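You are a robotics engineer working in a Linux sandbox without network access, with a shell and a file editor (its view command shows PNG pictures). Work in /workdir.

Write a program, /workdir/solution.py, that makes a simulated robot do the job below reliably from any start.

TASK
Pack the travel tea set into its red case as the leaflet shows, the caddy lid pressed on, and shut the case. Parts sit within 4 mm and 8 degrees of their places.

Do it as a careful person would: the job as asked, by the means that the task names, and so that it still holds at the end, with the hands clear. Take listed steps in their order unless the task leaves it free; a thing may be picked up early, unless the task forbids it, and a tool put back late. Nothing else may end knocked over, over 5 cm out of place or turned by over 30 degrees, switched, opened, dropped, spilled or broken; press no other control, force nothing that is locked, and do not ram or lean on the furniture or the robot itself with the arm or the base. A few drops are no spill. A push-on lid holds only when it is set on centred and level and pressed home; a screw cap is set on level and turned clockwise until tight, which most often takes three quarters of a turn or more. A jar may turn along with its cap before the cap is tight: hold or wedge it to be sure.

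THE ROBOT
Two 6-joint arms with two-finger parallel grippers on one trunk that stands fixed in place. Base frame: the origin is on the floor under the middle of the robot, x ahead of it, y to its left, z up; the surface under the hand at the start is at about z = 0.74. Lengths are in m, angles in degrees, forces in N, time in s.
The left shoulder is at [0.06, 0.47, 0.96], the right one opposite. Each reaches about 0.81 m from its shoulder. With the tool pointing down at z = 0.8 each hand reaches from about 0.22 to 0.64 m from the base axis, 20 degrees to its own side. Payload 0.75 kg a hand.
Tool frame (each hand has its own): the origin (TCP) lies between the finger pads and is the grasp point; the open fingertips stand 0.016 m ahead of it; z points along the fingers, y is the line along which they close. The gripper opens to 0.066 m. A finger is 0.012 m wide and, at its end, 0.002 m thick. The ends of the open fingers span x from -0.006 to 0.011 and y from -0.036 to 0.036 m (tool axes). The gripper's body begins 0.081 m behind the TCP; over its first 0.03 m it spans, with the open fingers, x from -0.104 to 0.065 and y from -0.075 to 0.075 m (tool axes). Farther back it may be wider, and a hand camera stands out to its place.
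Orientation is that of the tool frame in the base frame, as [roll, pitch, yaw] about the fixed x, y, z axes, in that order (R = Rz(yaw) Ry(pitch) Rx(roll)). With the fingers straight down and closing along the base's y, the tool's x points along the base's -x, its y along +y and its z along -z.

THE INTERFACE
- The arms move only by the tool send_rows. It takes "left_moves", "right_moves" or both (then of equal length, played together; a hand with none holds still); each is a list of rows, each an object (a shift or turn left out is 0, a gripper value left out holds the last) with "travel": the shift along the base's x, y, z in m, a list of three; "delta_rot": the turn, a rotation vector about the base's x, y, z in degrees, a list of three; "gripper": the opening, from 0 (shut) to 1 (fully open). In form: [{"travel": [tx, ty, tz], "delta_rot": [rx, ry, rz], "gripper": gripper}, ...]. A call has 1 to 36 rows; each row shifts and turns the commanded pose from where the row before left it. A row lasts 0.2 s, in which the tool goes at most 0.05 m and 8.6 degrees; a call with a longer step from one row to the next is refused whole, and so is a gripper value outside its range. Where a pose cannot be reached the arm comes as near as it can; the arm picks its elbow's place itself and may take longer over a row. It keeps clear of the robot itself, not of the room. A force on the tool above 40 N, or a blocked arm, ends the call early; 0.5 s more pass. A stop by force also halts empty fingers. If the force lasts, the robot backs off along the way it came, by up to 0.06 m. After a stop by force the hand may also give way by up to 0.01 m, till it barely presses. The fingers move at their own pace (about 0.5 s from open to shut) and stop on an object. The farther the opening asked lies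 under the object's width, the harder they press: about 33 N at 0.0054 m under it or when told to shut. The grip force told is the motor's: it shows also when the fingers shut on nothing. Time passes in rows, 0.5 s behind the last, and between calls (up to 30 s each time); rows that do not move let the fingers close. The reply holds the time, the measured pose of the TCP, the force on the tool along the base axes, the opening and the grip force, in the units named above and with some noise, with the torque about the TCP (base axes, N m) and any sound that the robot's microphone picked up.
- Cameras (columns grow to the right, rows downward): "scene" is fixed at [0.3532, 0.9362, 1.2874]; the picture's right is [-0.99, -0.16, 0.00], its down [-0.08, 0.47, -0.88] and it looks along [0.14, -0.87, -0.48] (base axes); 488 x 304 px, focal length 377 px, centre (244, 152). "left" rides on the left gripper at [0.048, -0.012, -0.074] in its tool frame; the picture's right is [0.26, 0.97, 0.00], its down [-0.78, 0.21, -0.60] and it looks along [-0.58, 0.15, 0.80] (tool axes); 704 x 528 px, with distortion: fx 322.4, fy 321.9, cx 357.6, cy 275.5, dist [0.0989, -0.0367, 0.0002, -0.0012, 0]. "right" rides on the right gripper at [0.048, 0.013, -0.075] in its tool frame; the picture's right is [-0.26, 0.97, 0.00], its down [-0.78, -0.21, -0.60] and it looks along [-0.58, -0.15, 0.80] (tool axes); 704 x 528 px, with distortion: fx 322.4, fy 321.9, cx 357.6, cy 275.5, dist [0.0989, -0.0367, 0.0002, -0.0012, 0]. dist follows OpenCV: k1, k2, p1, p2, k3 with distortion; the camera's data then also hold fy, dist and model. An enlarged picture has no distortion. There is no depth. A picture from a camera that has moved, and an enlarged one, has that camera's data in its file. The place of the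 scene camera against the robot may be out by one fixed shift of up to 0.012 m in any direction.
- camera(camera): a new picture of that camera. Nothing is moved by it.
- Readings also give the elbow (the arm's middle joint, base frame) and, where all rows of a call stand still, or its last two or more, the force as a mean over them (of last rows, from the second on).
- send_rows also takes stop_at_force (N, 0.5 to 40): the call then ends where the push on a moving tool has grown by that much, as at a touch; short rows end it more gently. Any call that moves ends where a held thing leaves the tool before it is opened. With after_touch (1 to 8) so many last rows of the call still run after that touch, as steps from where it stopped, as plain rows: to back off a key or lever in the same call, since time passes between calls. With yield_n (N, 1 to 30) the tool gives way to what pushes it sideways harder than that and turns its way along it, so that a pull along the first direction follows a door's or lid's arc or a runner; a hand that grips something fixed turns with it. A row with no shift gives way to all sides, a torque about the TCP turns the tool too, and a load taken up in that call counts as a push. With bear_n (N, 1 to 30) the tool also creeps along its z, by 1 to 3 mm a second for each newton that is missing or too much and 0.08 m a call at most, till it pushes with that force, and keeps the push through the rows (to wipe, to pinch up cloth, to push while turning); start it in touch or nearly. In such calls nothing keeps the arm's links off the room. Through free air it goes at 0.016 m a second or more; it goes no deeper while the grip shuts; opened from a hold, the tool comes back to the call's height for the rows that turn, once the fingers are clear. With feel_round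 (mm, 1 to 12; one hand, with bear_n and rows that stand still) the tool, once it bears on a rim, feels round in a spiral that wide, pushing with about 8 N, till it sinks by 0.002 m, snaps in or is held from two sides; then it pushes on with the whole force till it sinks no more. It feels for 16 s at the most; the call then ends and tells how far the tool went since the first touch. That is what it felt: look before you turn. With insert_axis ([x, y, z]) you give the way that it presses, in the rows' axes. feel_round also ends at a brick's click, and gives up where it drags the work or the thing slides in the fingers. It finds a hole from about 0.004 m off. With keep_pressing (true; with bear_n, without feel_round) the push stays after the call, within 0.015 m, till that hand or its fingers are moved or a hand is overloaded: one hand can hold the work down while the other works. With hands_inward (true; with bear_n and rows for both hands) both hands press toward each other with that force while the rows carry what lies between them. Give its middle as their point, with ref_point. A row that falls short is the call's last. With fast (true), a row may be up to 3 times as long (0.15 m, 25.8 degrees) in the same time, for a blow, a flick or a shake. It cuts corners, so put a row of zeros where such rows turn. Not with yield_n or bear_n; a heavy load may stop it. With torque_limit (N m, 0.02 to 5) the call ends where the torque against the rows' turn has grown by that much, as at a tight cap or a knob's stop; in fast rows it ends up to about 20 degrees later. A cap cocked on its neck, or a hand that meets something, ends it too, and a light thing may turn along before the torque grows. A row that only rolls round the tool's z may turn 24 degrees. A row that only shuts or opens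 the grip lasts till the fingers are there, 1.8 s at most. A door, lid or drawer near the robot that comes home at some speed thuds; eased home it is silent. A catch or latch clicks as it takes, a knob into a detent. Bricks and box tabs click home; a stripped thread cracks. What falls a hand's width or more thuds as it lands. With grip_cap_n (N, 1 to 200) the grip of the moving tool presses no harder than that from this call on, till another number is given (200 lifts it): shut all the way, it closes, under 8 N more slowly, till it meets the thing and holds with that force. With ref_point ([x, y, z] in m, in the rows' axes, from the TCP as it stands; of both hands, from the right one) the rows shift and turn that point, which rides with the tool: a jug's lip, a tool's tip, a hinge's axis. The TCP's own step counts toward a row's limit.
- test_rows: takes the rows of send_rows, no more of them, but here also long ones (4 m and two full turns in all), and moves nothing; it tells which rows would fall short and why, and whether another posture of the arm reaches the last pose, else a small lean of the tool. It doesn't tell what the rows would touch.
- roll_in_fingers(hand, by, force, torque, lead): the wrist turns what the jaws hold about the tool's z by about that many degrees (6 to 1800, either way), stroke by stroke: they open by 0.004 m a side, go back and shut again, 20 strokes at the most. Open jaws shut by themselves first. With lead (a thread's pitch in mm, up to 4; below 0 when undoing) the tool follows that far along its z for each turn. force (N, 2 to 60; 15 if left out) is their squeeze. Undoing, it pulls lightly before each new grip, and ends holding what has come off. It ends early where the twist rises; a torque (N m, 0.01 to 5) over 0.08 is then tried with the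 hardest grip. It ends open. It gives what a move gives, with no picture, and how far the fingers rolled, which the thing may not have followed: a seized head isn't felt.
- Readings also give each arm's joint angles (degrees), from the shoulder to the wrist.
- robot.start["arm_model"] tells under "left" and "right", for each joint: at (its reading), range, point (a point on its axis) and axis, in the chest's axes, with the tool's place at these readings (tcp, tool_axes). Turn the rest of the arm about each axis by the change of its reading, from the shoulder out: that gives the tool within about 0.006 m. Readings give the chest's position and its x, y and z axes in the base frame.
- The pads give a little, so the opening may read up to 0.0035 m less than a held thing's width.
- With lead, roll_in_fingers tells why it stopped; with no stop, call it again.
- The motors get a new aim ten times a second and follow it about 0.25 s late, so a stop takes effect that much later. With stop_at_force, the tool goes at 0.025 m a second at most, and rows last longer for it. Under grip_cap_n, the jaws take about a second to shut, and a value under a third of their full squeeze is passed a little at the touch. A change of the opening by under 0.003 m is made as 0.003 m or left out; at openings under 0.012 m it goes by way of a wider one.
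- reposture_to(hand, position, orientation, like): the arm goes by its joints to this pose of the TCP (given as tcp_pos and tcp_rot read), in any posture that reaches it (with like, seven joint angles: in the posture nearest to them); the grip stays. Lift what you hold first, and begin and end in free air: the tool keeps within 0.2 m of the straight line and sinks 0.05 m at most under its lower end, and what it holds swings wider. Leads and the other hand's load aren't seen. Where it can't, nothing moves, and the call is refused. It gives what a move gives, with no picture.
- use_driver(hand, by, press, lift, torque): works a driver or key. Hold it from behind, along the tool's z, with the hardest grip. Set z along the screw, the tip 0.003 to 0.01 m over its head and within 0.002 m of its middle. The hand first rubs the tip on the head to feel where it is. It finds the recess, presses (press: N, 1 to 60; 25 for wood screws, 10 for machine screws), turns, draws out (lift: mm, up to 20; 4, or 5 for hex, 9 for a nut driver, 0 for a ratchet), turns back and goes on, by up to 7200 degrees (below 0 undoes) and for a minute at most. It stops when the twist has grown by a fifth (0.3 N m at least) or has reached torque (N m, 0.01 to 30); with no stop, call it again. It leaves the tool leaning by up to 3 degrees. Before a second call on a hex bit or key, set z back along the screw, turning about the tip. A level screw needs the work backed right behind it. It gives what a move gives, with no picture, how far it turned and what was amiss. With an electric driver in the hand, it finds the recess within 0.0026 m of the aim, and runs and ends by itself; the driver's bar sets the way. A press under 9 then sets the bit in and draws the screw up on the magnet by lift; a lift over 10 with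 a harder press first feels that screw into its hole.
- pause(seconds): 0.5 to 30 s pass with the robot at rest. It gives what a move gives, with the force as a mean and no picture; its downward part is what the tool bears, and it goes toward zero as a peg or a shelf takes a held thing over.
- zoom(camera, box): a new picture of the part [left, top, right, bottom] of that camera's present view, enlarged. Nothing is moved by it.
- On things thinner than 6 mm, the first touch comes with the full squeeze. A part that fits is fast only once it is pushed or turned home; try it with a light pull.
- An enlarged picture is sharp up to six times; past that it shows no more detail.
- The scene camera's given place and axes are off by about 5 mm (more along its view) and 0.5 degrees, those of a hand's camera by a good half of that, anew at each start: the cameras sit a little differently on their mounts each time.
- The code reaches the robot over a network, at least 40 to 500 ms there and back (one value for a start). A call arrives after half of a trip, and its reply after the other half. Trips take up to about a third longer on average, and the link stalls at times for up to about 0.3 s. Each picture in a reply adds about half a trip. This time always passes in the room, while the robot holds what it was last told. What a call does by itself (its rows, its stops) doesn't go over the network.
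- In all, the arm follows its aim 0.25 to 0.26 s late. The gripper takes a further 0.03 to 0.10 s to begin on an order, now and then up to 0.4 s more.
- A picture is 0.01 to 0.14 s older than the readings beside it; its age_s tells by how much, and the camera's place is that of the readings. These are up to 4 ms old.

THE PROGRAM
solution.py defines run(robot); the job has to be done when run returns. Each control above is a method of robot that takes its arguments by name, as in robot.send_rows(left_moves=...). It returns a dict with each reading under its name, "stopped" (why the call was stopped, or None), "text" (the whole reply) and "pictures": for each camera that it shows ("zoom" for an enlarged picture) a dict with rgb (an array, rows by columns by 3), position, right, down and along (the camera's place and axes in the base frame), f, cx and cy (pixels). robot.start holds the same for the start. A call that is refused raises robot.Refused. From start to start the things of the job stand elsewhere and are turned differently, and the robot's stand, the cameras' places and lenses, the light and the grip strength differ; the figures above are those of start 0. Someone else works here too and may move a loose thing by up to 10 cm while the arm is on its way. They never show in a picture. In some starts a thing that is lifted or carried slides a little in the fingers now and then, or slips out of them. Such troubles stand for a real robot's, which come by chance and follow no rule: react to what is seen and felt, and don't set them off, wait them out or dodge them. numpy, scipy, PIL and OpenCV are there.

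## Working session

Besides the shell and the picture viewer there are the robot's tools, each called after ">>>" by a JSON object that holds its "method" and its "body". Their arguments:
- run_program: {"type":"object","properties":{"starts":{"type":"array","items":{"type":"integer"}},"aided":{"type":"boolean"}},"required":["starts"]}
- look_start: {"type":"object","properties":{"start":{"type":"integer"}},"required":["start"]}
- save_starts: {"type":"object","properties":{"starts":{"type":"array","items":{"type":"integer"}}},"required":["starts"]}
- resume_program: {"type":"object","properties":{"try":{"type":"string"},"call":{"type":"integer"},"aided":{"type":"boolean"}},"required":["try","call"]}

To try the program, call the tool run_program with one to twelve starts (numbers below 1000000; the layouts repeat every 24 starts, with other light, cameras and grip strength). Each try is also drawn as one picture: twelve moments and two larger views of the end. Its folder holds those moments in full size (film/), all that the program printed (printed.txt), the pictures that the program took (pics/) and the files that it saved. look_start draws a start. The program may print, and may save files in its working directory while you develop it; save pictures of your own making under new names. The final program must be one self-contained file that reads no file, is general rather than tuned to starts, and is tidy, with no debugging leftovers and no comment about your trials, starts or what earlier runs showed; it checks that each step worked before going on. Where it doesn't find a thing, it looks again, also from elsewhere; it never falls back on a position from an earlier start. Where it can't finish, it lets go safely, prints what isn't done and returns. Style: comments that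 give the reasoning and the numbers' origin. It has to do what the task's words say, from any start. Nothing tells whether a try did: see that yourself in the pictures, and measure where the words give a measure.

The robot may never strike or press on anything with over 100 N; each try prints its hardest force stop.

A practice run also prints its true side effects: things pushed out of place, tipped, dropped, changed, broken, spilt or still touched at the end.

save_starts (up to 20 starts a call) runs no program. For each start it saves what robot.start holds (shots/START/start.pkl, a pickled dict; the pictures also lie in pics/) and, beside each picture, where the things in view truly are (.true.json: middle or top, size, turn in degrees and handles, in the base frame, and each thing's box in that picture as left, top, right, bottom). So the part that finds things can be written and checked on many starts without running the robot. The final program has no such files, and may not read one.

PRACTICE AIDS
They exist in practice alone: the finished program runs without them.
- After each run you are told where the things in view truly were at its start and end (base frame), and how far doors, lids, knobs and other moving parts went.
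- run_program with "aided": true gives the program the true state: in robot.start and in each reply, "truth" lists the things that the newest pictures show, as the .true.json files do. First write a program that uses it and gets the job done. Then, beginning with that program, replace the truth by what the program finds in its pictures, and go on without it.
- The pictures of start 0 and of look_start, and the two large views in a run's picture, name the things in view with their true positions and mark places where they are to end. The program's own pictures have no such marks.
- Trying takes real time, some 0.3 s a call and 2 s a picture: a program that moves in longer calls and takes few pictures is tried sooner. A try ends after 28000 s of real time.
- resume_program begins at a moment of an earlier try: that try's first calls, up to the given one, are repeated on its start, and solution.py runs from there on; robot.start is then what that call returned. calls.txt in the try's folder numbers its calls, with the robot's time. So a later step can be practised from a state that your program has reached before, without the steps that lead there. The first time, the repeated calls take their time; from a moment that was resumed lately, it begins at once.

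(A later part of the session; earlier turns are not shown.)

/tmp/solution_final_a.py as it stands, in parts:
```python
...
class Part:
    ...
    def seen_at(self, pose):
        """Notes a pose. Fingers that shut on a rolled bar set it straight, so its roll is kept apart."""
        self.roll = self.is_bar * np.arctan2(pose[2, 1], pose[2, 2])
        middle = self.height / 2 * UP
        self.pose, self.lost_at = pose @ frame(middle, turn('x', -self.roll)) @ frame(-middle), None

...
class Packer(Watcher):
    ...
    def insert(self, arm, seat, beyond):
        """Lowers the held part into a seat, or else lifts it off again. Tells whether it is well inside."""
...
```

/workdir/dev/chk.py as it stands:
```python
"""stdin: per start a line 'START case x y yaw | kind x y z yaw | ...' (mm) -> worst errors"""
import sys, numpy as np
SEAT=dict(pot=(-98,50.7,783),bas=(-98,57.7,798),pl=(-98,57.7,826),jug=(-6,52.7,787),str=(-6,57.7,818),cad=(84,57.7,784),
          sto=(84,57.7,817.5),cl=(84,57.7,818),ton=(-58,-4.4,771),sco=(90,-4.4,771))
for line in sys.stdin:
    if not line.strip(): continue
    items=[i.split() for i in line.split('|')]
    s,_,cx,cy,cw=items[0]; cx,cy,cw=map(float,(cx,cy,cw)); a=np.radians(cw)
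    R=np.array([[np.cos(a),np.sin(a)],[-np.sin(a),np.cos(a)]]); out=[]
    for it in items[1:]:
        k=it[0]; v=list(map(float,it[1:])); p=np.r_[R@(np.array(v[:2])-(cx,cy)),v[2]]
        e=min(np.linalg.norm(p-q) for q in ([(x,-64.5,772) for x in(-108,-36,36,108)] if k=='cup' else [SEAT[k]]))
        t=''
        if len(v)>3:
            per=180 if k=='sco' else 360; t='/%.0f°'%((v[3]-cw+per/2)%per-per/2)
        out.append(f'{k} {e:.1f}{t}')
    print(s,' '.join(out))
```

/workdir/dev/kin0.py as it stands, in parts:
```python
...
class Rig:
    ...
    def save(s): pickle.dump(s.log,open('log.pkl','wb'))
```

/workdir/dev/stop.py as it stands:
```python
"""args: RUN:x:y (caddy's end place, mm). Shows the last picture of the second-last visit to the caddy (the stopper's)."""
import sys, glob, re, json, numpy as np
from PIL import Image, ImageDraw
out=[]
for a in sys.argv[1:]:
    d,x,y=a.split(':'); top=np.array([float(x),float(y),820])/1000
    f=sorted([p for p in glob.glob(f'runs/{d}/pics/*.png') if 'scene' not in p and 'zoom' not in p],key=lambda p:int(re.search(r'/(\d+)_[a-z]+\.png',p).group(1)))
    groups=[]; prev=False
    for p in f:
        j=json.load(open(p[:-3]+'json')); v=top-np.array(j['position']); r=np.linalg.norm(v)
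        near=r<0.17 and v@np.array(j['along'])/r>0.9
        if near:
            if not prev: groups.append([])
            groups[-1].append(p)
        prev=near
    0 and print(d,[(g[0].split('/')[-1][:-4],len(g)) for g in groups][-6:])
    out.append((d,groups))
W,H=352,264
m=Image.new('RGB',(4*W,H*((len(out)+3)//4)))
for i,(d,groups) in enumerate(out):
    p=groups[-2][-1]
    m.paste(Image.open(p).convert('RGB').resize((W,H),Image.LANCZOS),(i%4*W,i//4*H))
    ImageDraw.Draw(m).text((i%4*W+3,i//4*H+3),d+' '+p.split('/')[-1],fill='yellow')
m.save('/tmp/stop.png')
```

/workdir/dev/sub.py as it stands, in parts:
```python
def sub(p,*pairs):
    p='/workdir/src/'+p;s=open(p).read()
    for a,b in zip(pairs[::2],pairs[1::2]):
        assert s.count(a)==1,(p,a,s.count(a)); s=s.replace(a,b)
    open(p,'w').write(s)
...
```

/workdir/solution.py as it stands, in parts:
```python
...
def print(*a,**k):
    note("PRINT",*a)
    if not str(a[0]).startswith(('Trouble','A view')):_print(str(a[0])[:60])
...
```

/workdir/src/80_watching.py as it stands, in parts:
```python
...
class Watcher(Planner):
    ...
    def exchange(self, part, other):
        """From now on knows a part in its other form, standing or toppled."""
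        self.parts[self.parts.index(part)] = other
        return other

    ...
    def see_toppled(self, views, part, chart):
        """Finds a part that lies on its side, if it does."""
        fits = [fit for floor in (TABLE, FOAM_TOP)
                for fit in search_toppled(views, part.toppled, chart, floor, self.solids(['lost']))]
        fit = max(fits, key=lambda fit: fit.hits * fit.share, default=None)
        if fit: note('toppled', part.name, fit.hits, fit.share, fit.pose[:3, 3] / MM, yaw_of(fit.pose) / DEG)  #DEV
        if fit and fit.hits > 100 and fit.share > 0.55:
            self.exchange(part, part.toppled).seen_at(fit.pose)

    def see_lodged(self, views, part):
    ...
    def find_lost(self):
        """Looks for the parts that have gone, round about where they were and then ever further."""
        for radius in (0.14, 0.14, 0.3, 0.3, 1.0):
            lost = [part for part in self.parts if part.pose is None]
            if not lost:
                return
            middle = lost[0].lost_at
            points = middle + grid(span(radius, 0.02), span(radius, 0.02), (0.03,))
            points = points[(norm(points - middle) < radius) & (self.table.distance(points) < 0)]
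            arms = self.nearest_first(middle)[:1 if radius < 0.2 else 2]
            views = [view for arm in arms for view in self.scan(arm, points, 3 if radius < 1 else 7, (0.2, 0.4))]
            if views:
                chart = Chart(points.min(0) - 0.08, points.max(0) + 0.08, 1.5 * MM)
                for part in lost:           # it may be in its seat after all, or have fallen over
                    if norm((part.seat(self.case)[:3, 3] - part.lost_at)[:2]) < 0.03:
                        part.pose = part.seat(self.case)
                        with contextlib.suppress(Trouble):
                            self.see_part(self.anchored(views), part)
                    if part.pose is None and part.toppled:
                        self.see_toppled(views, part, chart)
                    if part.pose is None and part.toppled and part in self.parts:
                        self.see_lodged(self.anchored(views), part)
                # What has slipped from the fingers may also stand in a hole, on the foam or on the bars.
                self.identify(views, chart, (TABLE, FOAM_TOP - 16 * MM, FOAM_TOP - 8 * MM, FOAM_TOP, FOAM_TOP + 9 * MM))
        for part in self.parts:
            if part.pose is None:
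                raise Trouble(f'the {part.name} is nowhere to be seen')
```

```bash
cd /workdir && python3 - <<'EOF'
import sys; sys.path.insert(0,'dev')
from sub import *
sub('80_watching.py','''                    if part.pose is None and part.toppled:
                        self.see_toppled(views, part, chart)
                    if part.pose is None and part.toppled and part in self.parts:
''','''                    if part.pose is None and part.toppled and not self.see_toppled(views, part, chart):
''',
'''"""Finds a part that lies on its side, if it does."""''','''"""Looks for a part as lying on its side. Tells whether it does."""''',
'''        if fit and fit.hits > 100 and fit.share > 0.55:
            self.exchange(part, part.toppled).seen_at(fit.pose)
''','''        found = fit is not None and fit.hits > 100 and fit.share > 0.55
        if found:
            self.exchange(part, part.toppled).seen_at(fit.pose)
        return found
''')
EOF
python3 dev/build.py final; grep -nE "DEV|note\(|truth|pickle|open\(" solution.py; awk 'length>120' solution.py | wc -l; diff /tmp/solution_final_a.py solution.py; cp solution.py /tmp/solution_final_b.py; md5sum solution.py; grep -niE "\b(trial|tries|run [0-9]|start [0-9]|earlier run|debug|todo)" solution.py
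```

```text
2578 lines
0
209a210
> HOLE_DEPTH = 16 * MM
1082a1084,1093
> def search_lodged(views, part, hole, radius):
>     """Fits a round part with the edge of its foot on the floor of a hole, and its side leaning on the rim."""
>     ways = grid(np.arange(0, 360, 8) * DEG, np.arange(15, 61, 5) * DEG, np.arange(-9, 1, 3) * MM, span(3, 3) * MM)
>     heading, tilt, along, aside = ways.T
>     footing = np.c_[radius - HOLE_DEPTH * np.tan(tilt) + along, aside, np.full(len(ways), -HOLE_DEPTH)]
>     foot_radius = part.shape[0, 0] - 2 * MM             # the parts taper toward the foot
>     poses = hole @ upright((0, 0, 0), heading) @ frame(footing, turn('y', tilt)) @ frame((-foot_radius, 0, 0))
>     return locate(views, part.outline[part.outline[:, 0, 2] > HOLE_DEPTH], poses, 3, [2 * MM] * 3 + [3 * DEG] * 3)
> 
> 
2058c2069
<         """Finds a part that lies on its side, if it does."""
---
>         """Looks for a part as lying on its side. Tells whether it does."""
2062c2073,2074
<         if fit and fit.hits > 100 and fit.share > 0.55:
---
>         found = fit is not None and fit.hits > 100 and fit.share > 0.55
>         if found:
2063a2076,2088
>         return found
> 
>     def see_lodged(self, views, part):
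>         """Finds a part that has fallen into an empty hole and leans on its rim, if it does."""
>         taken = [other.stack for other in self.parts if other.packed]
>         fits = [search_lodged(views, part, self.case @ frame((x, y, 0)), radius)
>                 for name, (x, y, radius) in HOLES.items() if name not in taken]
>         # The foam's edges and the packed parts can bear out about half of the outline, but have other hues.
>         fits = [fit for fit in fits if fit.hits > 100 and fit.share > 0.6 and tilt_of(fit.pose) > 12 * DEG
>                 and off_colour(views, part, fit.pose) < 0.15]
>         if fits:
>             pose = max(fits, key=lambda fit: fit.hits).pose
>             part.seen_at(pose if part.spout is None else turned_to_spout(views, part, pose))
2083,2084c2108,2109
<                     if part.pose is None and part.toppled:
<                         self.see_toppled(views, part, chart)
---
>                     if part.pose is None and part.toppled and not self.see_toppled(views, part, chart):
>                         self.see_lodged(self.anchored(views), part)
2125a2151,2155
>         self.check_grip(arm, grip)
> 
>     def check_grip(self, arm, grip):
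>         """Looks at a part just lifted, and sets it back if it has slid so far that it would swing or fall."""
>         part, stood = arm.held, arm.held.pose
2126a2157,2163
>         meant, found = (carry(tool, PAD[None])[0, 2] for tool in (grip, inverse(arm.hold)))
>         # A part that holds is seen within 5 mm of its grip; tilted fingertips span about as much in height.
>         if found > max(meant + 5 * MM, part.height - 5 * MM):
>             arm.touch_down(arm.hold[:3, 3], stood[:3, 3])
>             self.let_go(arm)
>             part.pose = stood
>             raise Trouble(f'the {part.name} has slid to the fingertips')
198fad98ca1cd28947b40180ea403da9  solution.py
2536:        """Tries a step until it works. Returns how often there was trouble."""
```

>>> {"method": "run_program", "body": {"starts": [124,125,126,127,128,129,130,131,132,133,134,135]}}

```text
start 124: the program ran to its end; ended at 1419 s after 963 calls; force stops 0; side effects: none; picture: runs/047_start124/film.png
truly, at the start (base frame, m): tea case middle [0.41, -0.06, 0.756], turned -90.0 degrees; clay teapot middle [0.435, -0.472, 0.769], turned -164.0 degrees; infuser basket middle [0.527, 0.176, 0.762], turned 121.0 degrees; teapot lid middle [0.581, -0.265, 0.752], turned 152.0 degrees; porcelain jug middle [0.263, 0.16, 0.774], turned 84.0 degrees; brass strainer middle [0.341, -0.269, 0.752], turned 79.0 degrees; small tea caddy middle [0.346, 0.151, 0.77], turned 91.0 degrees; caddy stopper middle [0.44, 0.141, 0.75], turned 148.0 degrees; small tea cup middle [0.315, 0.362, 0.758], turned -157.0 degrees; small tea cup middle [0.36, 0.246, 0.758], turned 20.0 degrees; small tea cup middle [0.423, -0.309, 0.758], turned -15.0 degrees; small tea cup middle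 [0.325, -0.462, 0.758], turned 95.0 degrees; bamboo tongs middle [0.448, 0.31, 0.748], turned -102.0 degrees; bamboo scoop middle [0.552, -0.426, 0.748], turned 40.0 degrees; caddy lid middle [0.292, -0.383, 0.756], turned -122.0 degrees; tea case lid middle [0.603, -0.06, 0.874], turned to 102.0 degrees (shut 0.0, open 102.0)
truly, at the end (base frame, m): tea case middle [0.409, -0.057, 0.756], turned -90.0 degrees; clay teapot middle [0.461, 0.04, 0.783], turned -90.0 degrees; infuser basket middle [0.468, 0.04, 0.798], turned 105.0 degrees; teapot lid middle [0.468, 0.039, 0.826], turned 158.0 degrees; porcelain jug middle [0.462, -0.051, 0.787], turned -90.0 degrees; brass strainer middle [0.467, -0.05, 0.818], turned 59.0 degrees; small tea caddy middle [0.467, -0.142, 0.784], turned 25.0 degrees; small tea cup middle [0.345, 0.051, 0.772], turned 174.0 degrees; small tea cup middle [0.344, -0.021, 0.772], turned -2.0 degrees; small tea cup middle [0.345, -0.093, 0.772], turned 15.0 degrees; bamboo tongs middle [0.406, 0.001, 0.771], turned -90.0 degrees; bamboo scoop middle [0.406, -0.149, 0.771], turned 90.0 degrees; caddy lid middle [0.467, -0.142, 0.818], turned -88.0 degrees; tea case lid middle [0.406, -0.057, 0.829], turned to -0.0 degrees (shut 0.0, open 102.0)
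truly, parts that move: tea case lid turns from 0 (shut) to 102 (open) degrees: 102 at the start, -0 to 102 on the way, -0 at the end
Trouble: the tongs is not where it was
The tea set is packed and the case is shut.

start 125: the program ran to its end; ended at 1245 s after 829 calls; force stops 0; side effects: none; picture: runs/047_start125/film.png
truly, at the start (base frame, m): tea case middle [0.512, -0.039, 0.756], turned -86.0 degrees; clay teapot middle [0.283, -0.167, 0.769], turned -20.0 degrees; infuser basket middle [0.472, 0.274, 0.762], turned 38.0 degrees; teapot lid middle [0.331, -0.475, 0.752], turned 174.0 degrees; porcelain jug middle [0.368, 0.248, 0.774], turned 167.0 degrees; brass strainer middle [0.552, -0.479, 0.752], turned -153.0 degrees; small tea caddy middle [0.281, 0.232, 0.77], turned -31.0 degrees; caddy stopper middle [0.442, 0.46, 0.75], turned -5.0 degrees; small tea cup middle [0.569, 0.481, 0.758], turned -65.0 degrees; small tea cup middle [0.339, 0.105, 0.758], turned 164.0 degrees; small tea cup middle [0.697, -0.209, 0.758], turned -165.0 degrees; small tea cup middle [0.395, -0.328, 0.758], turned -99.0 degrees; bamboo tongs middle [0.477, 0.374, 0.748], turned 5.0 degrees; bamboo scoop middle [0.298, -0.294, 0.748], turned -67.0 degrees; caddy lid middle [0.512, -0.289, 0.756], turned 6.0 degrees; tea case lid middle [0.705, -0.026, 0.874], turned to 102.0 degrees (shut 0.0, open 102.0)
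truly, at the end (base frame, m): tea case middle [0.378, -0.001, 0.756], turned -81.0 degrees; clay teapot middle [0.412, 0.104, 0.783], turned -81.0 degrees; infuser basket middle [0.419, 0.104, 0.798], turned 27.0 degrees; teapot lid middle [0.419, 0.103, 0.826], turned -58.0 degrees; porcelain jug middle [0.43, 0.013, 0.787], turned -81.0 degrees; brass strainer middle [0.435, 0.015, 0.818], turned -100.0 degrees; small tea caddy middle [0.448, -0.075, 0.784], turned 25.0 degrees; small tea cup middle [0.298, 0.095, 0.772], turned -133.0 degrees; small tea cup middle [0.308, 0.025, 0.772], turned 155.0 degrees; small tea cup middle [0.331, -0.118, 0.772], turned -69.0 degrees; bamboo tongs middle [0.365, 0.056, 0.771], turned -81.0 degrees; bamboo scoop middle [0.389, -0.091, 0.771], turned 99.0 degrees; caddy lid middle [0.448, -0.075, 0.818], turned 35.0 degrees
truly, parts that move: tea case lid turns from 0 (shut) to 102 (open) degrees: 102 at the start, -0 to 102 on the way, -0 at the end
The tea set is packed and the case is shut.

start 126: the program ran to its end; ended at 1372 s after 815 calls; force stops 0; side effects: none; picture: runs/047_start126/film.png
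truly, at the start (base frame, m): tea case middle [0.463, -0.005, 0.756], turned -88.0 degrees; clay teapot middle [0.321, -0.262, 0.769], turned -26.0 degrees; infuser basket middle [0.587, 0.215, 0.762], turned 69.0 degrees; teapot lid middle [0.4, -0.428, 0.752], turned -125.0 degrees; porcelain jug middle [0.325, 0.301, 0.774], turned -171.0 degrees; brass strainer middle [0.49, -0.259, 0.752], turned -82.0 degrees; small tea caddy middle [0.334, 0.205, 0.77], turned -80.0 degrees; caddy stopper middle [0.347, 0.391, 0.75], turned 150.0 degrees; small tea cup middle [0.473, 0.215, 0.758], turned -114.0 degrees; small tea cup middle [0.447, 0.298, 0.758], turned 59.0 degrees; small tea cup middle [0.53, -0.337, 0.758], turned -167.0 degrees; small tea cup middle [0.307, -0.372, 0.758], turned 149.0 degrees; bamboo tongs middle [0.606, 0.288, 0.748], turned 175.0 degrees; bamboo scoop middle [0.73, -0.309, 0.748], turned 71.0 degrees; caddy lid middle [0.627, -0.241, 0.756], turned 72.0 degrees; tea case lid middle [0.656, 0.003, 0.874], turned to 102.0 degrees (shut 0.0, open 102.0)
truly, at the end (base frame, m): tea case middle [0.461, -0.01, 0.756], turned -87.0 degrees; clay teapot middle [0.506, 0.091, 0.783], turned -86.0 degrees; infuser basket middle [0.513, 0.092, 0.798], turned 54.0 degrees; teapot lid middle [0.513, 0.092, 0.826], turned -1.0 degrees; porcelain jug middle [0.513, -0.002, 0.787], turned -87.0 degrees; brass strainer middle [0.518, -0.002, 0.818], turned -23.0 degrees; small tea caddy middle [0.522, -0.091, 0.784], turned -147.0 degrees; small tea cup middle [0.394, 0.023, 0.772], turned -131.0 degrees; small tea cup middle [0.391, 0.094, 0.772], turned 32.0 degrees; small tea cup middle [0.398, -0.05, 0.772], turned -133.0 degrees; bamboo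 tongs middle [0.453, 0.047, 0.771], turned -87.0 degrees; bamboo scoop middle [0.463, -0.101, 0.771], turned 93.0 degrees; caddy lid middle [0.522, -0.091, 0.818], turned 75.0 degrees
truly, parts that move: tea case lid turns from 0 (shut) to 102 (open) degrees: 102 at the start, -0 to 102 on the way, -0 at the end
Trouble: the cup 4 is not where it was
The tea set is packed and the case is shut.

start 127: the program ran to its end; ended at 1252 s after 886 calls; force stops 1, the hardest at 40 N; side effects: none; picture: runs/047_start127/film.png
truly, at the start (base frame, m): tea case middle [0.476, -0.021, 0.756], turned -95.0 degrees; clay teapot middle [0.369, -0.31, 0.769], turned 157.0 degrees; infuser basket middle [0.444, 0.328, 0.762], turned 101.0 degrees; teapot lid middle [0.428, -0.547, 0.752], turned 20.0 degrees; porcelain jug middle [0.403, 0.214, 0.774], turned -110.0 degrees; brass strainer middle [0.578, -0.436, 0.752], turned -165.0 degrees; small tea caddy middle [0.305, 0.113, 0.77], turned 75.0 degrees; caddy stopper middle [0.519, 0.387, 0.75], turned 104.0 degrees; small tea cup middle [0.533, 0.198, 0.758], turned -10.0 degrees; small tea cup middle [0.326, 0.443, 0.758], turned 175.0 degrees; small tea cup middle [0.618, -0.234, 0.758], turned 98.0 degrees; small tea cup middle [0.526, -0.279, 0.758], turned 73.0 degrees; bamboo tongs middle [0.626, 0.309, 0.748], turned -139.0 degrees; bamboo scoop middle [0.372, -0.419, 0.748], turned -92.0 degrees; caddy lid middle [0.721, -0.285, 0.756], turned -178.0 degrees; tea case lid middle [0.669, -0.037, 0.874], turned to 102.0 degrees (shut 0.0, open 102.0)
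truly, at the end (base frame, m): tea case middle [0.471, -0.023, 0.756], turned -94.0 degrees; clay teapot middle [0.528, 0.072, 0.783], turned -95.0 degrees; infuser basket middle [0.535, 0.072, 0.798], turned 110.0 degrees; teapot lid middle [0.536, 0.071, 0.826], turned 108.0 degrees; porcelain jug middle [0.523, -0.02, 0.787], turned -94.0 degrees; brass strainer middle [0.529, -0.02, 0.818], turned -154.0 degrees; small tea caddy middle [0.523, -0.11, 0.784], turned 43.0 degrees; small tea cup middle [0.409, 0.018, 0.772], turned -32.0 degrees; small tea cup middle [0.413, 0.09, 0.772], turned 139.0 degrees; small tea cup middle [0.399, -0.127, 0.772], turned 95.0 degrees; bamboo tongs middle [0.472, 0.035, 0.771], turned -94.0 degrees; bamboo scoop middle [0.463, -0.113, 0.771], turned -94.0 degrees; caddy lid middle [0.523, -0.11, 0.818], turned -130.0 degrees
truly, parts that move: tea case lid turns from 0 (shut) to 102 (open) degrees: 102 at the start, -0 to 102 on the way, -0 at the end
Trouble: the teapot lid is not where it was
The tea set is packed and the case is shut.

start 128: the program ran to its end; ended at 1385 s after 835 calls; force stops 0; side effects: none; picture: runs/047_start128/film.png
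truly, at the start (base frame, m): tea case middle [0.448, -0.129, 0.756], turned -74.0 degrees; clay teapot middle [0.372, -0.426, 0.769], turned 101.0 degrees; infuser basket middle [0.583, 0.288, 0.762], turned -93.0 degrees; teapot lid middle [0.526, -0.374, 0.752], turned 102.0 degrees; porcelain jug middle [0.4, 0.344, 0.774], turned -114.0 degrees; small tea caddy middle [0.352, 0.136, 0.77], turned 108.0 degrees; caddy stopper middle [0.369, 0.247, 0.75], turned 78.0 degrees; small tea cup middle [0.446, 0.147, 0.758], turned 155.0 degrees; small tea cup middle [0.607, 0.385, 0.758], turned 22.0 degrees; small tea cup middle [0.529, -0.51, 0.758], turned 19.0 degrees; small tea cup middle [0.526, -0.592, 0.758], turned -4.0 degrees; bamboo tongs middle [0.595, 0.151, 0.748], turned 72.0 degrees; bamboo scoop middle [0.752, -0.302, 0.748], turned 80.0 degrees; caddy lid middle [0.345, -0.519, 0.756], turned -165.0 degrees; tea case lid middle [0.634, -0.076, 0.874], turned to 102.0 degrees (shut 0.0, open 102.0)
truly, at the end (base frame, m): tea case middle [0.443, -0.127, 0.756], turned -74.0 degrees; clay teapot middle [0.466, -0.019, 0.783], turned -74.0 degrees; infuser basket middle [0.474, -0.016, 0.798], turned -131.0 degrees; teapot lid middle [0.474, -0.015, 0.826], turned 117.0 degrees; porcelain jug middle [0.492, -0.107, 0.787], turned -74.0 degrees; brass strainer middle [0.497, -0.104, 0.818], turned 87.0 degrees; small tea caddy middle [0.522, -0.192, 0.784], turned 110.0 degrees; small tea cup middle [0.371, -0.108, 0.772], turned 93.0 degrees; small tea cup middle [0.352, -0.039, 0.772], turned -37.0 degrees; small tea cup middle [0.392, -0.178, 0.772], turned 64.0 degrees; small tea cup middle [0.409, -0.248, 0.772], turned 42.0 degrees; bamboo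 tongs middle [0.424, -0.073, 0.771], turned -74.0 degrees; bamboo scoop middle [0.462, -0.216, 0.771], turned 106.0 degrees; caddy lid middle [0.522, -0.192, 0.818], turned 160.0 degrees; tea case lid middle [0.441, -0.128, 0.829], turned to -0.0 degrees (shut 0.0, open 102.0)
truly, parts that move: tea case lid turns from 0 (shut) to 102 (open) degrees: 102 at the start, -0 to 102 on the way, -0 at the end
The tea set is packed and the case is shut.

start 129: the program ran to its end; ended at 1225 s after 826 calls; force stops 0; side effects: none; picture: runs/047_start129/film.png
truly, at the start (base frame, m): tea case middle [0.428, -0.062, 0.756], turned -88.0 degrees; clay teapot middle [0.314, -0.326, 0.769], turned -32.0 degrees; infuser basket middle [0.535, 0.142, 0.762], turned -2.0 degrees; teapot lid middle [0.346, -0.591, 0.752], turned -105.0 degrees; porcelain jug middle [0.298, 0.36, 0.774], turned -100.0 degrees; brass strainer middle [0.408, -0.297, 0.752], turned -7.0 degrees; small tea caddy middle [0.384, 0.251, 0.77], turned 32.0 degrees; caddy stopper middle [0.302, 0.241, 0.75], turned -9.0 degrees; small tea cup middle [0.422, 0.164, 0.758], turned 3.0 degrees; small tea cup middle [0.478, 0.386, 0.758], turned 0.0 degrees; small tea cup middle [0.575, -0.306, 0.758], turned 99.0 degrees; small tea cup middle [0.306, -0.454, 0.758], turned -121.0 degrees; bamboo tongs middle [0.579, 0.291, 0.748], turned 77.0 degrees; bamboo scoop middle [0.428, -0.402, 0.748], turned 71.0 degrees; caddy lid middle [0.512, -0.43, 0.756], turned 108.0 degrees; tea case lid middle [0.622, -0.056, 0.874], turned to 102.0 degrees (shut 0.0, open 102.0)
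truly, at the end (base frame, m): tea case middle [0.426, -0.064, 0.756], turned -88.0 degrees; clay teapot middle [0.474, 0.036, 0.783], turned -89.0 degrees; infuser basket middle [0.481, 0.037, 0.798], turned 52.0 degrees; teapot lid middle [0.481, 0.038, 0.826], turned 40.0 degrees; porcelain jug middle [0.479, -0.056, 0.787], turned -88.0 degrees; brass strainer middle [0.485, -0.056, 0.818], turned -21.0 degrees; small tea caddy middle [0.488, -0.145, 0.784], turned -46.0 degrees; small tea cup middle [0.36, -0.03, 0.772], turned -16.0 degrees; small tea cup middle [0.358, 0.04, 0.772], turned -45.0 degrees; small tea cup middle [0.363, -0.103, 0.772], turned 127.0 degrees; small tea cup middle [0.366, -0.175, 0.772], turned -79.0 degrees; bamboo tongs middle [0.42, -0.006, 0.771], turned -88.0 degrees; bamboo scoop middle [0.428, -0.155, 0.771], turned 92.0 degrees; caddy lid middle [0.488, -0.145, 0.818], turned 136.0 degrees; tea case lid middle [0.424, -0.064, 0.829], turned to -0.0 degrees (shut 0.0, open 102.0)
truly, parts that move: tea case lid turns from 0 (shut) to 102 (open) degrees: 102 at the start, -0 to 102 on the way, -0 at the end
The tea set is packed and the case is shut.

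start 130: the program ran to its end; ended at 953 s after 481 calls; force stops 0; side effects: none; picture: runs/047_start130/film.png
truly, at the start (base frame, m): tea case middle [0.46, -0.11, 0.756], turned -90.0 degrees; clay teapot middle [0.334, -0.614, 0.769], turned 100.0 degrees; infuser basket middle [0.476, 0.128, 0.762], turned -157.0 degrees; teapot lid middle [0.342, -0.36, 0.752], turned 107.0 degrees; porcelain jug middle [0.359, 0.3, 0.774], turned 6.0 degrees; brass strainer middle [0.674, -0.421, 0.752], turned -5.0 degrees; small tea caddy middle [0.383, 0.114, 0.77], turned -179.0 degrees; caddy stopper middle [0.42, 0.21, 0.75], turned 178.0 degrees; small tea cup middle [0.62, 0.103, 0.758], turned -116.0 degrees; small tea cup middle [0.492, 0.304, 0.758], turned -101.0 degrees; small tea cup middle [0.471, -0.346, 0.758], turned -72.0 degrees; small tea cup middle [0.361, -0.497, 0.758], turned -67.0 degrees; bamboo tongs middle [0.635, 0.297, 0.748], turned 117.0 degrees; bamboo scoop middle [0.449, -0.522, 0.748], turned -50.0 degrees; caddy lid middle [0.562, -0.463, 0.756], turned 53.0 degrees; tea case lid middle [0.653, -0.11, 0.874], turned to 102.0 degrees (shut 0.0, open 102.0)
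truly, at the end (base frame, m): tea case middle [0.459, -0.109, 0.756], turned -90.0 degrees; clay teapot middle [0.509, -0.011, 0.783], turned -88.0 degrees; infuser basket middle [0.516, -0.011, 0.798], turned -131.0 degrees; porcelain jug middle [0.359, 0.3, 0.774], turned 6.0 degrees; brass strainer middle [0.674, -0.421, 0.752], turned -5.0 degrees; small tea caddy middle [0.383, 0.114, 0.77], turned -179.0 degrees; caddy stopper middle [0.42, 0.21, 0.75], turned 178.0 degrees; small tea cup middle [0.62, 0.103, 0.758], turned -116.0 degrees; small tea cup middle [0.492, 0.304, 0.758], turned -101.0 degrees; small tea cup middle [0.471, -0.346, 0.758], turned -72.0 degrees; small tea cup middle [0.361, -0.497, 0.758], turned -67.0 degrees; bamboo tongs middle [0.455, -0.051, 0.771], turned -91.0 degrees; bamboo scoop middle [0.455, -0.2, 0.771], turned 90.0 degrees; caddy lid middle [0.562, -0.463, 0.756], turned 53.0 degrees
truly, parts that move: tea case lid turns from 0 (shut) to 102 (open) degrees: 102 at the start, 102 to 102 on the way, 102 at the end
Trouble: the right arm: stopped in row 29 (right hand): the held thing left the tool; the commanded pose is now the measured one
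Trouble: the teapot lid is nowhere to be seen
Trouble: the teapot lid is not where it was
Trouble: the teapot lid is not where it was
Trouble: the teapot lid is not where it was
Trouble: the teapot lid is not where it was
Trouble: the teapot lid is not where it was
Not done, as no way on was found. The case is not shut. Not packed: teapot lid, jug, strainer, caddy, stopper, caddy lid, cup 1, cup 2, cup 3, cup 4

start 131: the program ran to its end; ended at 1540 s after 853 calls; force stops 0; side effects: none; picture: runs/047_start131/film.png
truly, at the start (base frame, m): tea case middle [0.388, -0.052, 0.756], turned -89.0 degrees; clay teapot middle [0.376, -0.281, 0.769], turned -57.0 degrees; infuser basket middle [0.435, 0.394, 0.762], turned -95.0 degrees; teapot lid middle [0.673, -0.367, 0.752], turned -179.0 degrees; porcelain jug middle [0.32, 0.269, 0.774], turned -89.0 degrees; brass strainer middle [0.391, -0.445, 0.752], turned 7.0 degrees; small tea caddy middle [0.543, 0.313, 0.77], turned -87.0 degrees; caddy stopper middle [0.425, 0.269, 0.75], turned -141.0 degrees; small tea cup middle [0.469, 0.169, 0.758], turned 78.0 degrees; small tea cup middle [0.336, 0.166, 0.758], turned -37.0 degrees; small tea cup middle [0.281, -0.413, 0.758], turned 62.0 degrees; small tea cup middle [0.469, -0.259, 0.758], turned 4.0 degrees; bamboo tongs middle [0.587, 0.14, 0.748], turned 153.0 degrees; bamboo scoop middle [0.546, -0.35, 0.748], turned 34.0 degrees; caddy lid middle [0.337, -0.53, 0.756], turned 90.0 degrees; tea case lid middle [0.581, -0.049, 0.874], turned to 102.0 degrees (shut 0.0, open 102.0)
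truly, at the end (base frame, m): tea case middle [0.382, -0.051, 0.756], turned -89.0 degrees; clay teapot middle [0.432, 0.048, 0.783], turned -89.0 degrees; infuser basket middle [0.44, 0.048, 0.798], turned -137.0 degrees; teapot lid middle [0.441, 0.049, 0.826], turned -129.0 degrees; porcelain jug middle [0.435, -0.044, 0.787], turned -92.0 degrees; brass strainer middle [0.44, -0.045, 0.818], turned 38.0 degrees; small tea caddy middle [0.442, -0.134, 0.784], turned -130.0 degrees; small tea cup middle [0.317, 0.056, 0.772], turned 28.0 degrees; small tea cup middle [0.318, -0.016, 0.772], turned -47.0 degrees; small tea cup middle [0.32, -0.16, 0.772], turned 93.0 degrees; small tea cup middle [0.318, -0.089, 0.772], turned 51.0 degrees; bamboo tongs middle [0.379, 0.007, 0.771], turned -89.0 degrees; bamboo scoop middle [0.382, -0.142, 0.771], turned 91.0 degrees; caddy lid middle [0.442, -0.134, 0.818], turned 152.0 degrees; tea case lid middle [0.38, -0.051, 0.829], turned to -0.0 degrees (shut 0.0, open 102.0)
truly, parts that move: tea case lid turns from 0 (shut) to 102 (open) degrees: 102 at the start, -0 to 102 on the way, -0 at the end
The tea set is packed and the case is shut.

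start 132: the program ran to its end; ended at 1389 s after 786 calls; force stops 0; side effects: none; picture: runs/047_start132/film.png
truly, at the start (base frame, m): tea case middle [0.383, -0.067, 0.756], turned -90.0 degrees; clay teapot middle [0.318, -0.365, 0.769], turned 175.0 degrees; infuser basket middle [0.522, 0.446, 0.762], turned 148.0 degrees; teapot lid middle [0.305, -0.275, 0.752], turned -19.0 degrees; porcelain jug middle [0.298, 0.368, 0.774], turned 131.0 degrees; brass strainer middle [0.534, -0.373, 0.752], turned 35.0 degrees; small tea caddy middle [0.479, 0.173, 0.77], turned 114.0 degrees; caddy stopper middle [0.443, 0.327, 0.75], turned -149.0 degrees; small tea cup middle [0.296, 0.161, 0.758], turned 17.0 degrees; small tea cup middle [0.334, 0.241, 0.758], turned -112.0 degrees; small tea cup middle [0.5, -0.505, 0.758], turned -28.0 degrees; bamboo tongs middle [0.6, 0.211, 0.748], turned 93.0 degrees; bamboo scoop middle [0.362, -0.48, 0.748], turned 54.0 degrees; caddy lid middle [0.326, -0.575, 0.756], turned 35.0 degrees; tea case lid middle [0.576, -0.068, 0.874], turned to 102.0 degrees (shut 0.0, open 102.0)
truly, at the end (base frame, m): tea case middle [0.38, -0.064, 0.756], turned -92.0 degrees; clay teapot middle [0.434, 0.032, 0.783], turned -91.0 degrees; infuser basket middle [0.441, 0.033, 0.798], turned 101.0 degrees; teapot lid middle [0.442, 0.033, 0.826], turned 59.0 degrees; porcelain jug middle [0.433, -0.059, 0.787], turned -92.0 degrees; brass strainer middle [0.439, -0.059, 0.818], turned 69.0 degrees; small tea caddy middle [0.436, -0.15, 0.784], turned 32.0 degrees; small tea cup middle [0.317, -0.028, 0.772], turned 10.0 degrees; small tea cup middle [0.318, 0.045, 0.772], turned -130.0 degrees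; small tea cup middle [0.313, -0.172, 0.772], turned 29.0 degrees; bamboo tongs middle [0.378, -0.007, 0.771], turned -92.0 degrees; bamboo scoop middle [0.375, -0.154, 0.771], turned 88.0 degrees; caddy lid middle [0.436, -0.15, 0.818], turned 154.0 degrees; tea case lid middle [0.377, -0.064, 0.829], turned to -0.0 degrees (shut 0.0, open 102.0)
truly, parts that move: tea case lid turns from 0 (shut) to 102 (open) degrees: 102 at the start, -0 to 102 on the way, -0 at the end
The tea set is packed and the case is shut.

start 133: the program ran to its end; ended at 1184 s after 834 calls; force stops 0; side effects: none; picture: runs/047_start133/film.png
truly, at the start (base frame, m): tea case middle [0.389, -0.061, 0.756], turned -94.0 degrees; clay teapot middle [0.326, -0.353, 0.769], turned 148.0 degrees; infuser basket middle [0.506, 0.214, 0.762], turned 77.0 degrees; teapot lid middle [0.45, -0.302, 0.752], turned -77.0 degrees; porcelain jug middle [0.297, 0.258, 0.774], turned -143.0 degrees; small tea caddy middle [0.535, 0.312, 0.77], turned -85.0 degrees; caddy stopper middle [0.407, 0.426, 0.75], turned -147.0 degrees; small tea cup middle [0.404, 0.219, 0.758], turned 63.0 degrees; small tea cup middle [0.291, 0.166, 0.758], turned 174.0 degrees; small tea cup middle [0.516, -0.402, 0.758], turned -163.0 degrees; small tea cup middle [0.397, -0.454, 0.758], turned 176.0 degrees; bamboo tongs middle [0.597, 0.258, 0.748], turned 89.0 degrees; caddy lid middle [0.305, -0.471, 0.756], turned 179.0 degrees; tea case lid middle [0.582, -0.075, 0.874], turned to 102.0 degrees (shut 0.0, open 102.0)
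truly, at the end (base frame, m): tea case middle [0.379, -0.011, 0.756], turned -79.0 degrees; clay teapot middle [0.411, 0.095, 0.783], turned -79.0 degrees; infuser basket middle [0.419, 0.096, 0.798], turned 56.0 degrees; teapot lid middle [0.42, 0.096, 0.826], turned 13.0 degrees; porcelain jug middle [0.43, 0.005, 0.787], turned -80.0 degrees; brass strainer middle [0.435, 0.005, 0.818], turned -118.0 degrees; small tea caddy middle [0.452, -0.082, 0.784], turned -172.0 degrees; small tea cup middle [0.309, 0.014, 0.772], turned 47.0 degrees; small tea cup middle [0.296, 0.084, 0.772], turned 165.0 degrees; small tea cup middle [0.323, -0.057, 0.772], turned -113.0 degrees; small tea cup middle [0.336, -0.128, 0.772], turned -133.0 degrees; bamboo tongs middle [0.365, 0.045, 0.771], turned -79.0 degrees; bamboo scoop middle [0.394, -0.1, 0.771], turned -79.0 degrees; caddy lid middle [0.452, -0.082, 0.818], turned -49.0 degrees; leaflet middle [0.742, 0.381, 0.873], turned -85.0 degrees
truly, parts that move: tea case lid turns from 0 (shut) to 102 (open) degrees: 102 at the start, 0 to 102 on the way, -0 at the end
The tea set is packed and the case is shut.

start 134: the program ran to its end; ended at 1500 s after 986 calls; force stops 0; side effects: none; picture: runs/047_start134/film.png
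truly, at the start (base frame, m): tea case middle [0.632, -0.089, 0.756], turned 179.0 degrees; clay teapot middle [0.335, -0.151, 0.769], turned 45.0 degrees; infuser basket middle [0.481, 0.126, 0.762], turned -59.0 degrees; teapot lid middle [0.293, -0.55, 0.752], turned 13.0 degrees; porcelain jug middle [0.319, 0.338, 0.774], turned -168.0 degrees; small tea caddy middle [0.364, 0.064, 0.77], turned -131.0 degrees; caddy stopper middle [0.43, 0.445, 0.75], turned 7.0 degrees; small tea cup middle [0.284, 0.166, 0.758], turned 139.0 degrees; small tea cup middle [0.314, -0.026, 0.758], turned -86.0 degrees; small tea cup middle [0.445, -0.293, 0.758], turned -58.0 degrees; small tea cup middle [0.334, -0.463, 0.758], turned -151.0 degrees; bamboo tongs middle [0.556, 0.267, 0.748], turned -109.0 degrees; bamboo scoop middle [0.382, -0.563, 0.748], turned -101.0 degrees; caddy lid middle [0.426, -0.377, 0.756], turned 120.0 degrees; tea case lid middle [0.627, -0.283, 0.874], turned to 102.0 degrees (shut 0.0, open 102.0)
truly, at the end (base frame, m): tea case middle [0.43, -0.054, 0.756], turned -105.0 degrees; clay teapot middle [0.505, 0.028, 0.783], turned -104.0 degrees; infuser basket middle [0.511, 0.026, 0.798], turned -31.0 degrees; teapot lid middle [0.51, 0.025, 0.826], turned 149.0 degrees; porcelain jug middle [0.484, -0.062, 0.787], turned -105.0 degrees; brass strainer middle [0.489, -0.063, 0.818], turned -35.0 degrees; small tea caddy middle [0.465, -0.151, 0.784], turned 166.0 degrees; small tea cup middle [0.377, -0.003, 0.772], turned 131.0 degrees; small tea cup middle [0.395, 0.066, 0.772], turned -78.0 degrees; small tea cup middle [0.359, -0.073, 0.772], turned 58.0 degrees; bamboo tongs middle [0.441, 0.002, 0.771], turned -105.0 degrees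; bamboo scoop middle [0.406, -0.142, 0.771], turned 75.0 degrees; caddy lid middle [0.465, -0.151, 0.818], turned 139.0 degrees; tea case lid middle [0.428, -0.054, 0.829], turned to -0.0 degrees (shut 0.0, open 102.0)
truly, parts that move: tea case lid turns from 0 (shut) to 102 (open) degrees: 102 at the start, -0 to 102 on the way, -0 at the end
The tea set is packed and the case is shut.

start 135: the program ran to its end; ended at 2074 s after 1114 calls; force stops 1, the hardest at 40 N; side effects: none; picture: runs/047_start135/film.png
truly, at the start (base frame, m): tea case middle [0.504, -0.048, 0.756], turned 94.0 degrees; clay teapot middle [0.29, -0.391, 0.769], turned -92.0 degrees; infuser basket middle [0.576, 0.382, 0.762], turned -84.0 degrees; teapot lid middle [0.425, -0.318, 0.752], turned 167.0 degrees; porcelain jug middle [0.322, 0.373, 0.774], turned 149.0 degrees; brass strainer middle [0.587, -0.282, 0.752], turned 61.0 degrees; small tea caddy middle [0.412, 0.337, 0.77], turned 10.0 degrees; caddy stopper middle [0.484, 0.298, 0.75], turned 158.0 degrees; small tea cup middle [0.355, 0.219, 0.758], turned 151.0 degrees; small tea cup middle [0.501, 0.408, 0.758], turned 80.0 degrees; small tea cup middle [0.563, -0.391, 0.758], turned -30.0 degrees; bamboo tongs middle [0.604, 0.201, 0.748], turned 102.0 degrees; bamboo scoop middle [0.475, -0.479, 0.748], turned 82.0 degrees; caddy lid middle [0.275, -0.54, 0.756], turned 54.0 degrees; tea case lid middle [0.311, -0.063, 0.874], turned to 102.0 degrees (shut 0.0, open 102.0)
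truly, at the end (base frame, m): tea case middle [0.394, -0.048, 0.756], turned -99.0 degrees; clay teapot middle [0.459, 0.041, 0.783], turned -99.0 degrees; infuser basket middle [0.466, 0.041, 0.798], turned -112.0 degrees; teapot lid middle [0.466, 0.041, 0.826], turned 143.0 degrees; porcelain jug middle [0.446, -0.05, 0.787], turned -101.0 degrees; brass strainer middle [0.45, -0.051, 0.818], turned 73.0 degrees; small tea caddy middle [0.437, -0.14, 0.784], turned -48.0 degrees; small tea cup middle [0.335, -0.001, 0.772], turned 139.0 degrees; small tea cup middle [0.348, 0.071, 0.772], turned 26.0 degrees; small tea cup middle [0.323, -0.073, 0.772], turned 21.0 degrees; bamboo tongs middle [0.4, 0.011, 0.771], turned -99.0 degrees; bamboo scoop middle [0.373, -0.135, 0.771], turned 81.0 degrees; caddy lid middle [0.437, -0.14, 0.818], turned -13.0 degrees; tea case lid middle [0.391, -0.047, 0.829], turned to -0.0 degrees (shut 0.0, open 102.0)
truly, parts that move: tea case lid turns from 0 (shut) to 102 (open) degrees: 102 at the start, -0 to 102 on the way, -0 at the end
Trouble: the left arm: stopped in row 5 (left hand): the force on the tool passed its limit at 40 N (the readings are from after the stop); the commanded pose is now the measured one
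Trouble: the case is not where it was
Trouble: the teapot lid is not where it was
Trouble: the basket is not where it was
The tea set is packed and the case is shut.
```

```bash
cd /workdir && md5sum solution.py && python3 dev/chk.py <<'EOF' | tee dev/chk047.txt | python3 -c "
import sys,re
for l in sys.stdin: print(l.split()[0], max(map(float,re.findall(r' (\d+\.\d)',l))),'mm', max(abs(int(x)) for x in re.findall(r'/(-?\d+)°',l)),'deg', l.count('cup'),'cups listed')"
124 case 409 -57 -90|pot 461 40 783 -90|bas 468 40 798|pl 468 39 826|jug 462 -51 787 -90|str 467 -50 818|cad 467 -142 784|cup 345 51 772|cup 344 -21 772|cup 345 -93 772|ton 406 1 771 -90|sco 406 -149 771 90|cl 467 -142 818
125 case 378 -1 -81|pot 412 104 783 -81|bas 419 104 798|pl 419 103 826|jug 430 13 787 -81|str 435 15 818|cad 448 -75 784|cup 298 95 772|cup 308 25 772|cup 331 -118 772|ton 365 56 771 -81|sco 389 -91 771 99|cl 448 -75 818
126 case 461 -10 -87|pot 506 91 783 -86|bas 513 92 798|pl 513 92 826|jug 513 -2 787 -87|str 518 -2 818|cad 522 -91 784|cup 394 23 772|cup 391 94 772|cup 398 -50 772|ton 453 47 771 -87|sco 463 -101 771 93|cl 522 -91 818
127 case 471 -23 -94|pot 528 72 783 -95|bas 535 72 798|pl 536 71 826|jug 523 -20 787 -94|str 529 -20 818|cad 523 -110 784|cup 409 18 772|cup 413 90 772|cup 399 -127 772|ton 472 35 771 -94|sco 463 -113 771 -94|cl 523 -110 818
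128 case 443 -127 -74|pot 466 -19 783 -74|bas 474 -16 798|pl 474 -15 826|jug 492 -107 787 -74|str 497 -104 818|cad 522 -192 784|cup 371 -108 772|cup 352 -39 772|cup 392 -178 772|cup 409 -248 772|ton 424 -73 771 -74|sco 462 -216 771 106|cl 522 -192 818
129 case 426 -64 -88|pot 474 36 783 -89|bas 481 37 798|pl 481 38 826|jug 479 -56 787 -88|str 485 -56 818|cad 488 -145 784|cup 360 -30 772|cup 358 40 772|cup 363 -103 772|cup 366 -175 772|ton 420 -6 771 -88|sco 428 -155 771 92|cl 488 -145 818
131 case 382 -51 -89|pot 432 48 783 -89|bas 440 48 798|pl 441 49 826|jug 435 -44 787 -92|str 440 -45 818|cad 442 -134 784|cup 317 56 772|cup 318 -16 772|cup 320 -160 772|cup 318 -89 772|ton 379 7 771 -89|sco 382 -142 771 91|cl 442 -134 818
132 case 380 -64 -92|pot 434 32 783 -91|bas 441 33 798|pl 442 33 826|jug 433 -59 787 -92|str 439 -59 818|cad 436 -150 784|cup 317 -28 772|cup 318 45 772|cup 313 -172 772|ton 378 -7 771 -92|sco 375 -154 771 88|cl 436 -150 818
133 case 379 -11 -79|pot 411 95 783 -79|bas 419 96 798|pl 420 96 826|jug 430 5 787 -80|str 435 5 818|cad 452 -82 784|cup 309 14 772|cup 296 84 772|cup 323 -57 772|cup 336 -128 772|ton 365 45 771 -79|sco 394 -100 771 -79|cl 452 -82 818
134 case 430 -54 -105|pot 505 28 783 -104|bas 511 26 798|pl 510 25 826|jug 484 -62 787 -105|str 489 -63 818|cad 465 -151 784|cup 377 -3 772|cup 395 66 772|cup 359 -73 772|ton 441 2 771 -105|sco 406 -142 771 75|cl 465 -151 818
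135 case 394 -48 -99|pot 459 41 783 -99|bas 466 41 798|pl 466 41 826|jug 446 -50 787 -101|str 450 -51 818|cad 437 -140 784|cup 335 -1 772|cup 348 71 772|cup 323 -73 772|ton 400 11 771 -99|sco 373 -135 771 81|cl 437 -140 818
EOF
python3 dev/stop.py 047_start124:467:-142 047_start125:448:-75 047_start126:522:-91 047_start127:523:-110 047_start128:522:-192 047_start129:488:-145 047_start131:442:-134 047_start132:436:-150 047_start133:452:-82 047_start134:465:-151 047_start135:437:-140
cat > dev/last3.py <<'EOF'
import glob,re,sys
from PIL import Image, ImageDraw
ds=sys.argv[2:]
W,H=300,225
m=Image.new('RGB',(6*W,(len(ds)+1)//2*H)); k=0
for d in ds:
    f=sorted(glob.glob(f'/workdir/runs/{sys.argv[1]}_start{d}/pics/*.png'),key=lambda p:int(re.search(r'/(\d+)_[a-z]+\.png',p).group(1)))[-3:]
    for p in f:
        m.paste(Image.open(p).convert('RGB').resize((W,H),Image.LANCZOS),(k%6*W,k//6*H))
        ImageDraw.Draw(m).text((k%6*W+3,k//6*H+3),str(d),fill='yellow'); k+=1
m.save('/tmp/last.png')
EOF
python3 dev/last3.py 047 124 125 126 127 132 134 135
ls runs/047_start130/pics/*.png | sed 's/.*\///; s/.png//' | sort -n | awk -F_ '$1>330' | head -40| tr '\n' ' '
```

```text
198fad98ca1cd28947b40180ea403da9  solution.py
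124 2.4 mm 0 deg 3 cups listed
125 1.9 mm 0 deg 3 cups listed
126 1.9 mm 1 deg 3 cups listed
127 2.7 mm 1 deg 3 cups listed
128 3.2 mm 0 deg 4 cups listed
129 3.4 mm 1 deg 4 cups listed
131 3.2 mm 3 deg 4 cups listed
132 2.6 mm 1 deg 3 cups listed
133 3.1 mm 1 deg 4 cups listed
134 4.2 mm 1 deg 3 cups listed
135 2.8 mm 2 deg 3 cups listed
338_left 340_right 348_right 351_right 359_right 361_right 363_right 365_right 367_right 370_right 372_right 374_right 376_right 378_right 381_left 383_left 386_left 388_left 390_left 392_left 395_right 397_right 400_right 402_right 404_right 406_right 408_right 410_right 412_right 414_right 416_left 419_left 421_left 423_left 425_left 427_left 429_left 434_right 436_right 438_right 
```

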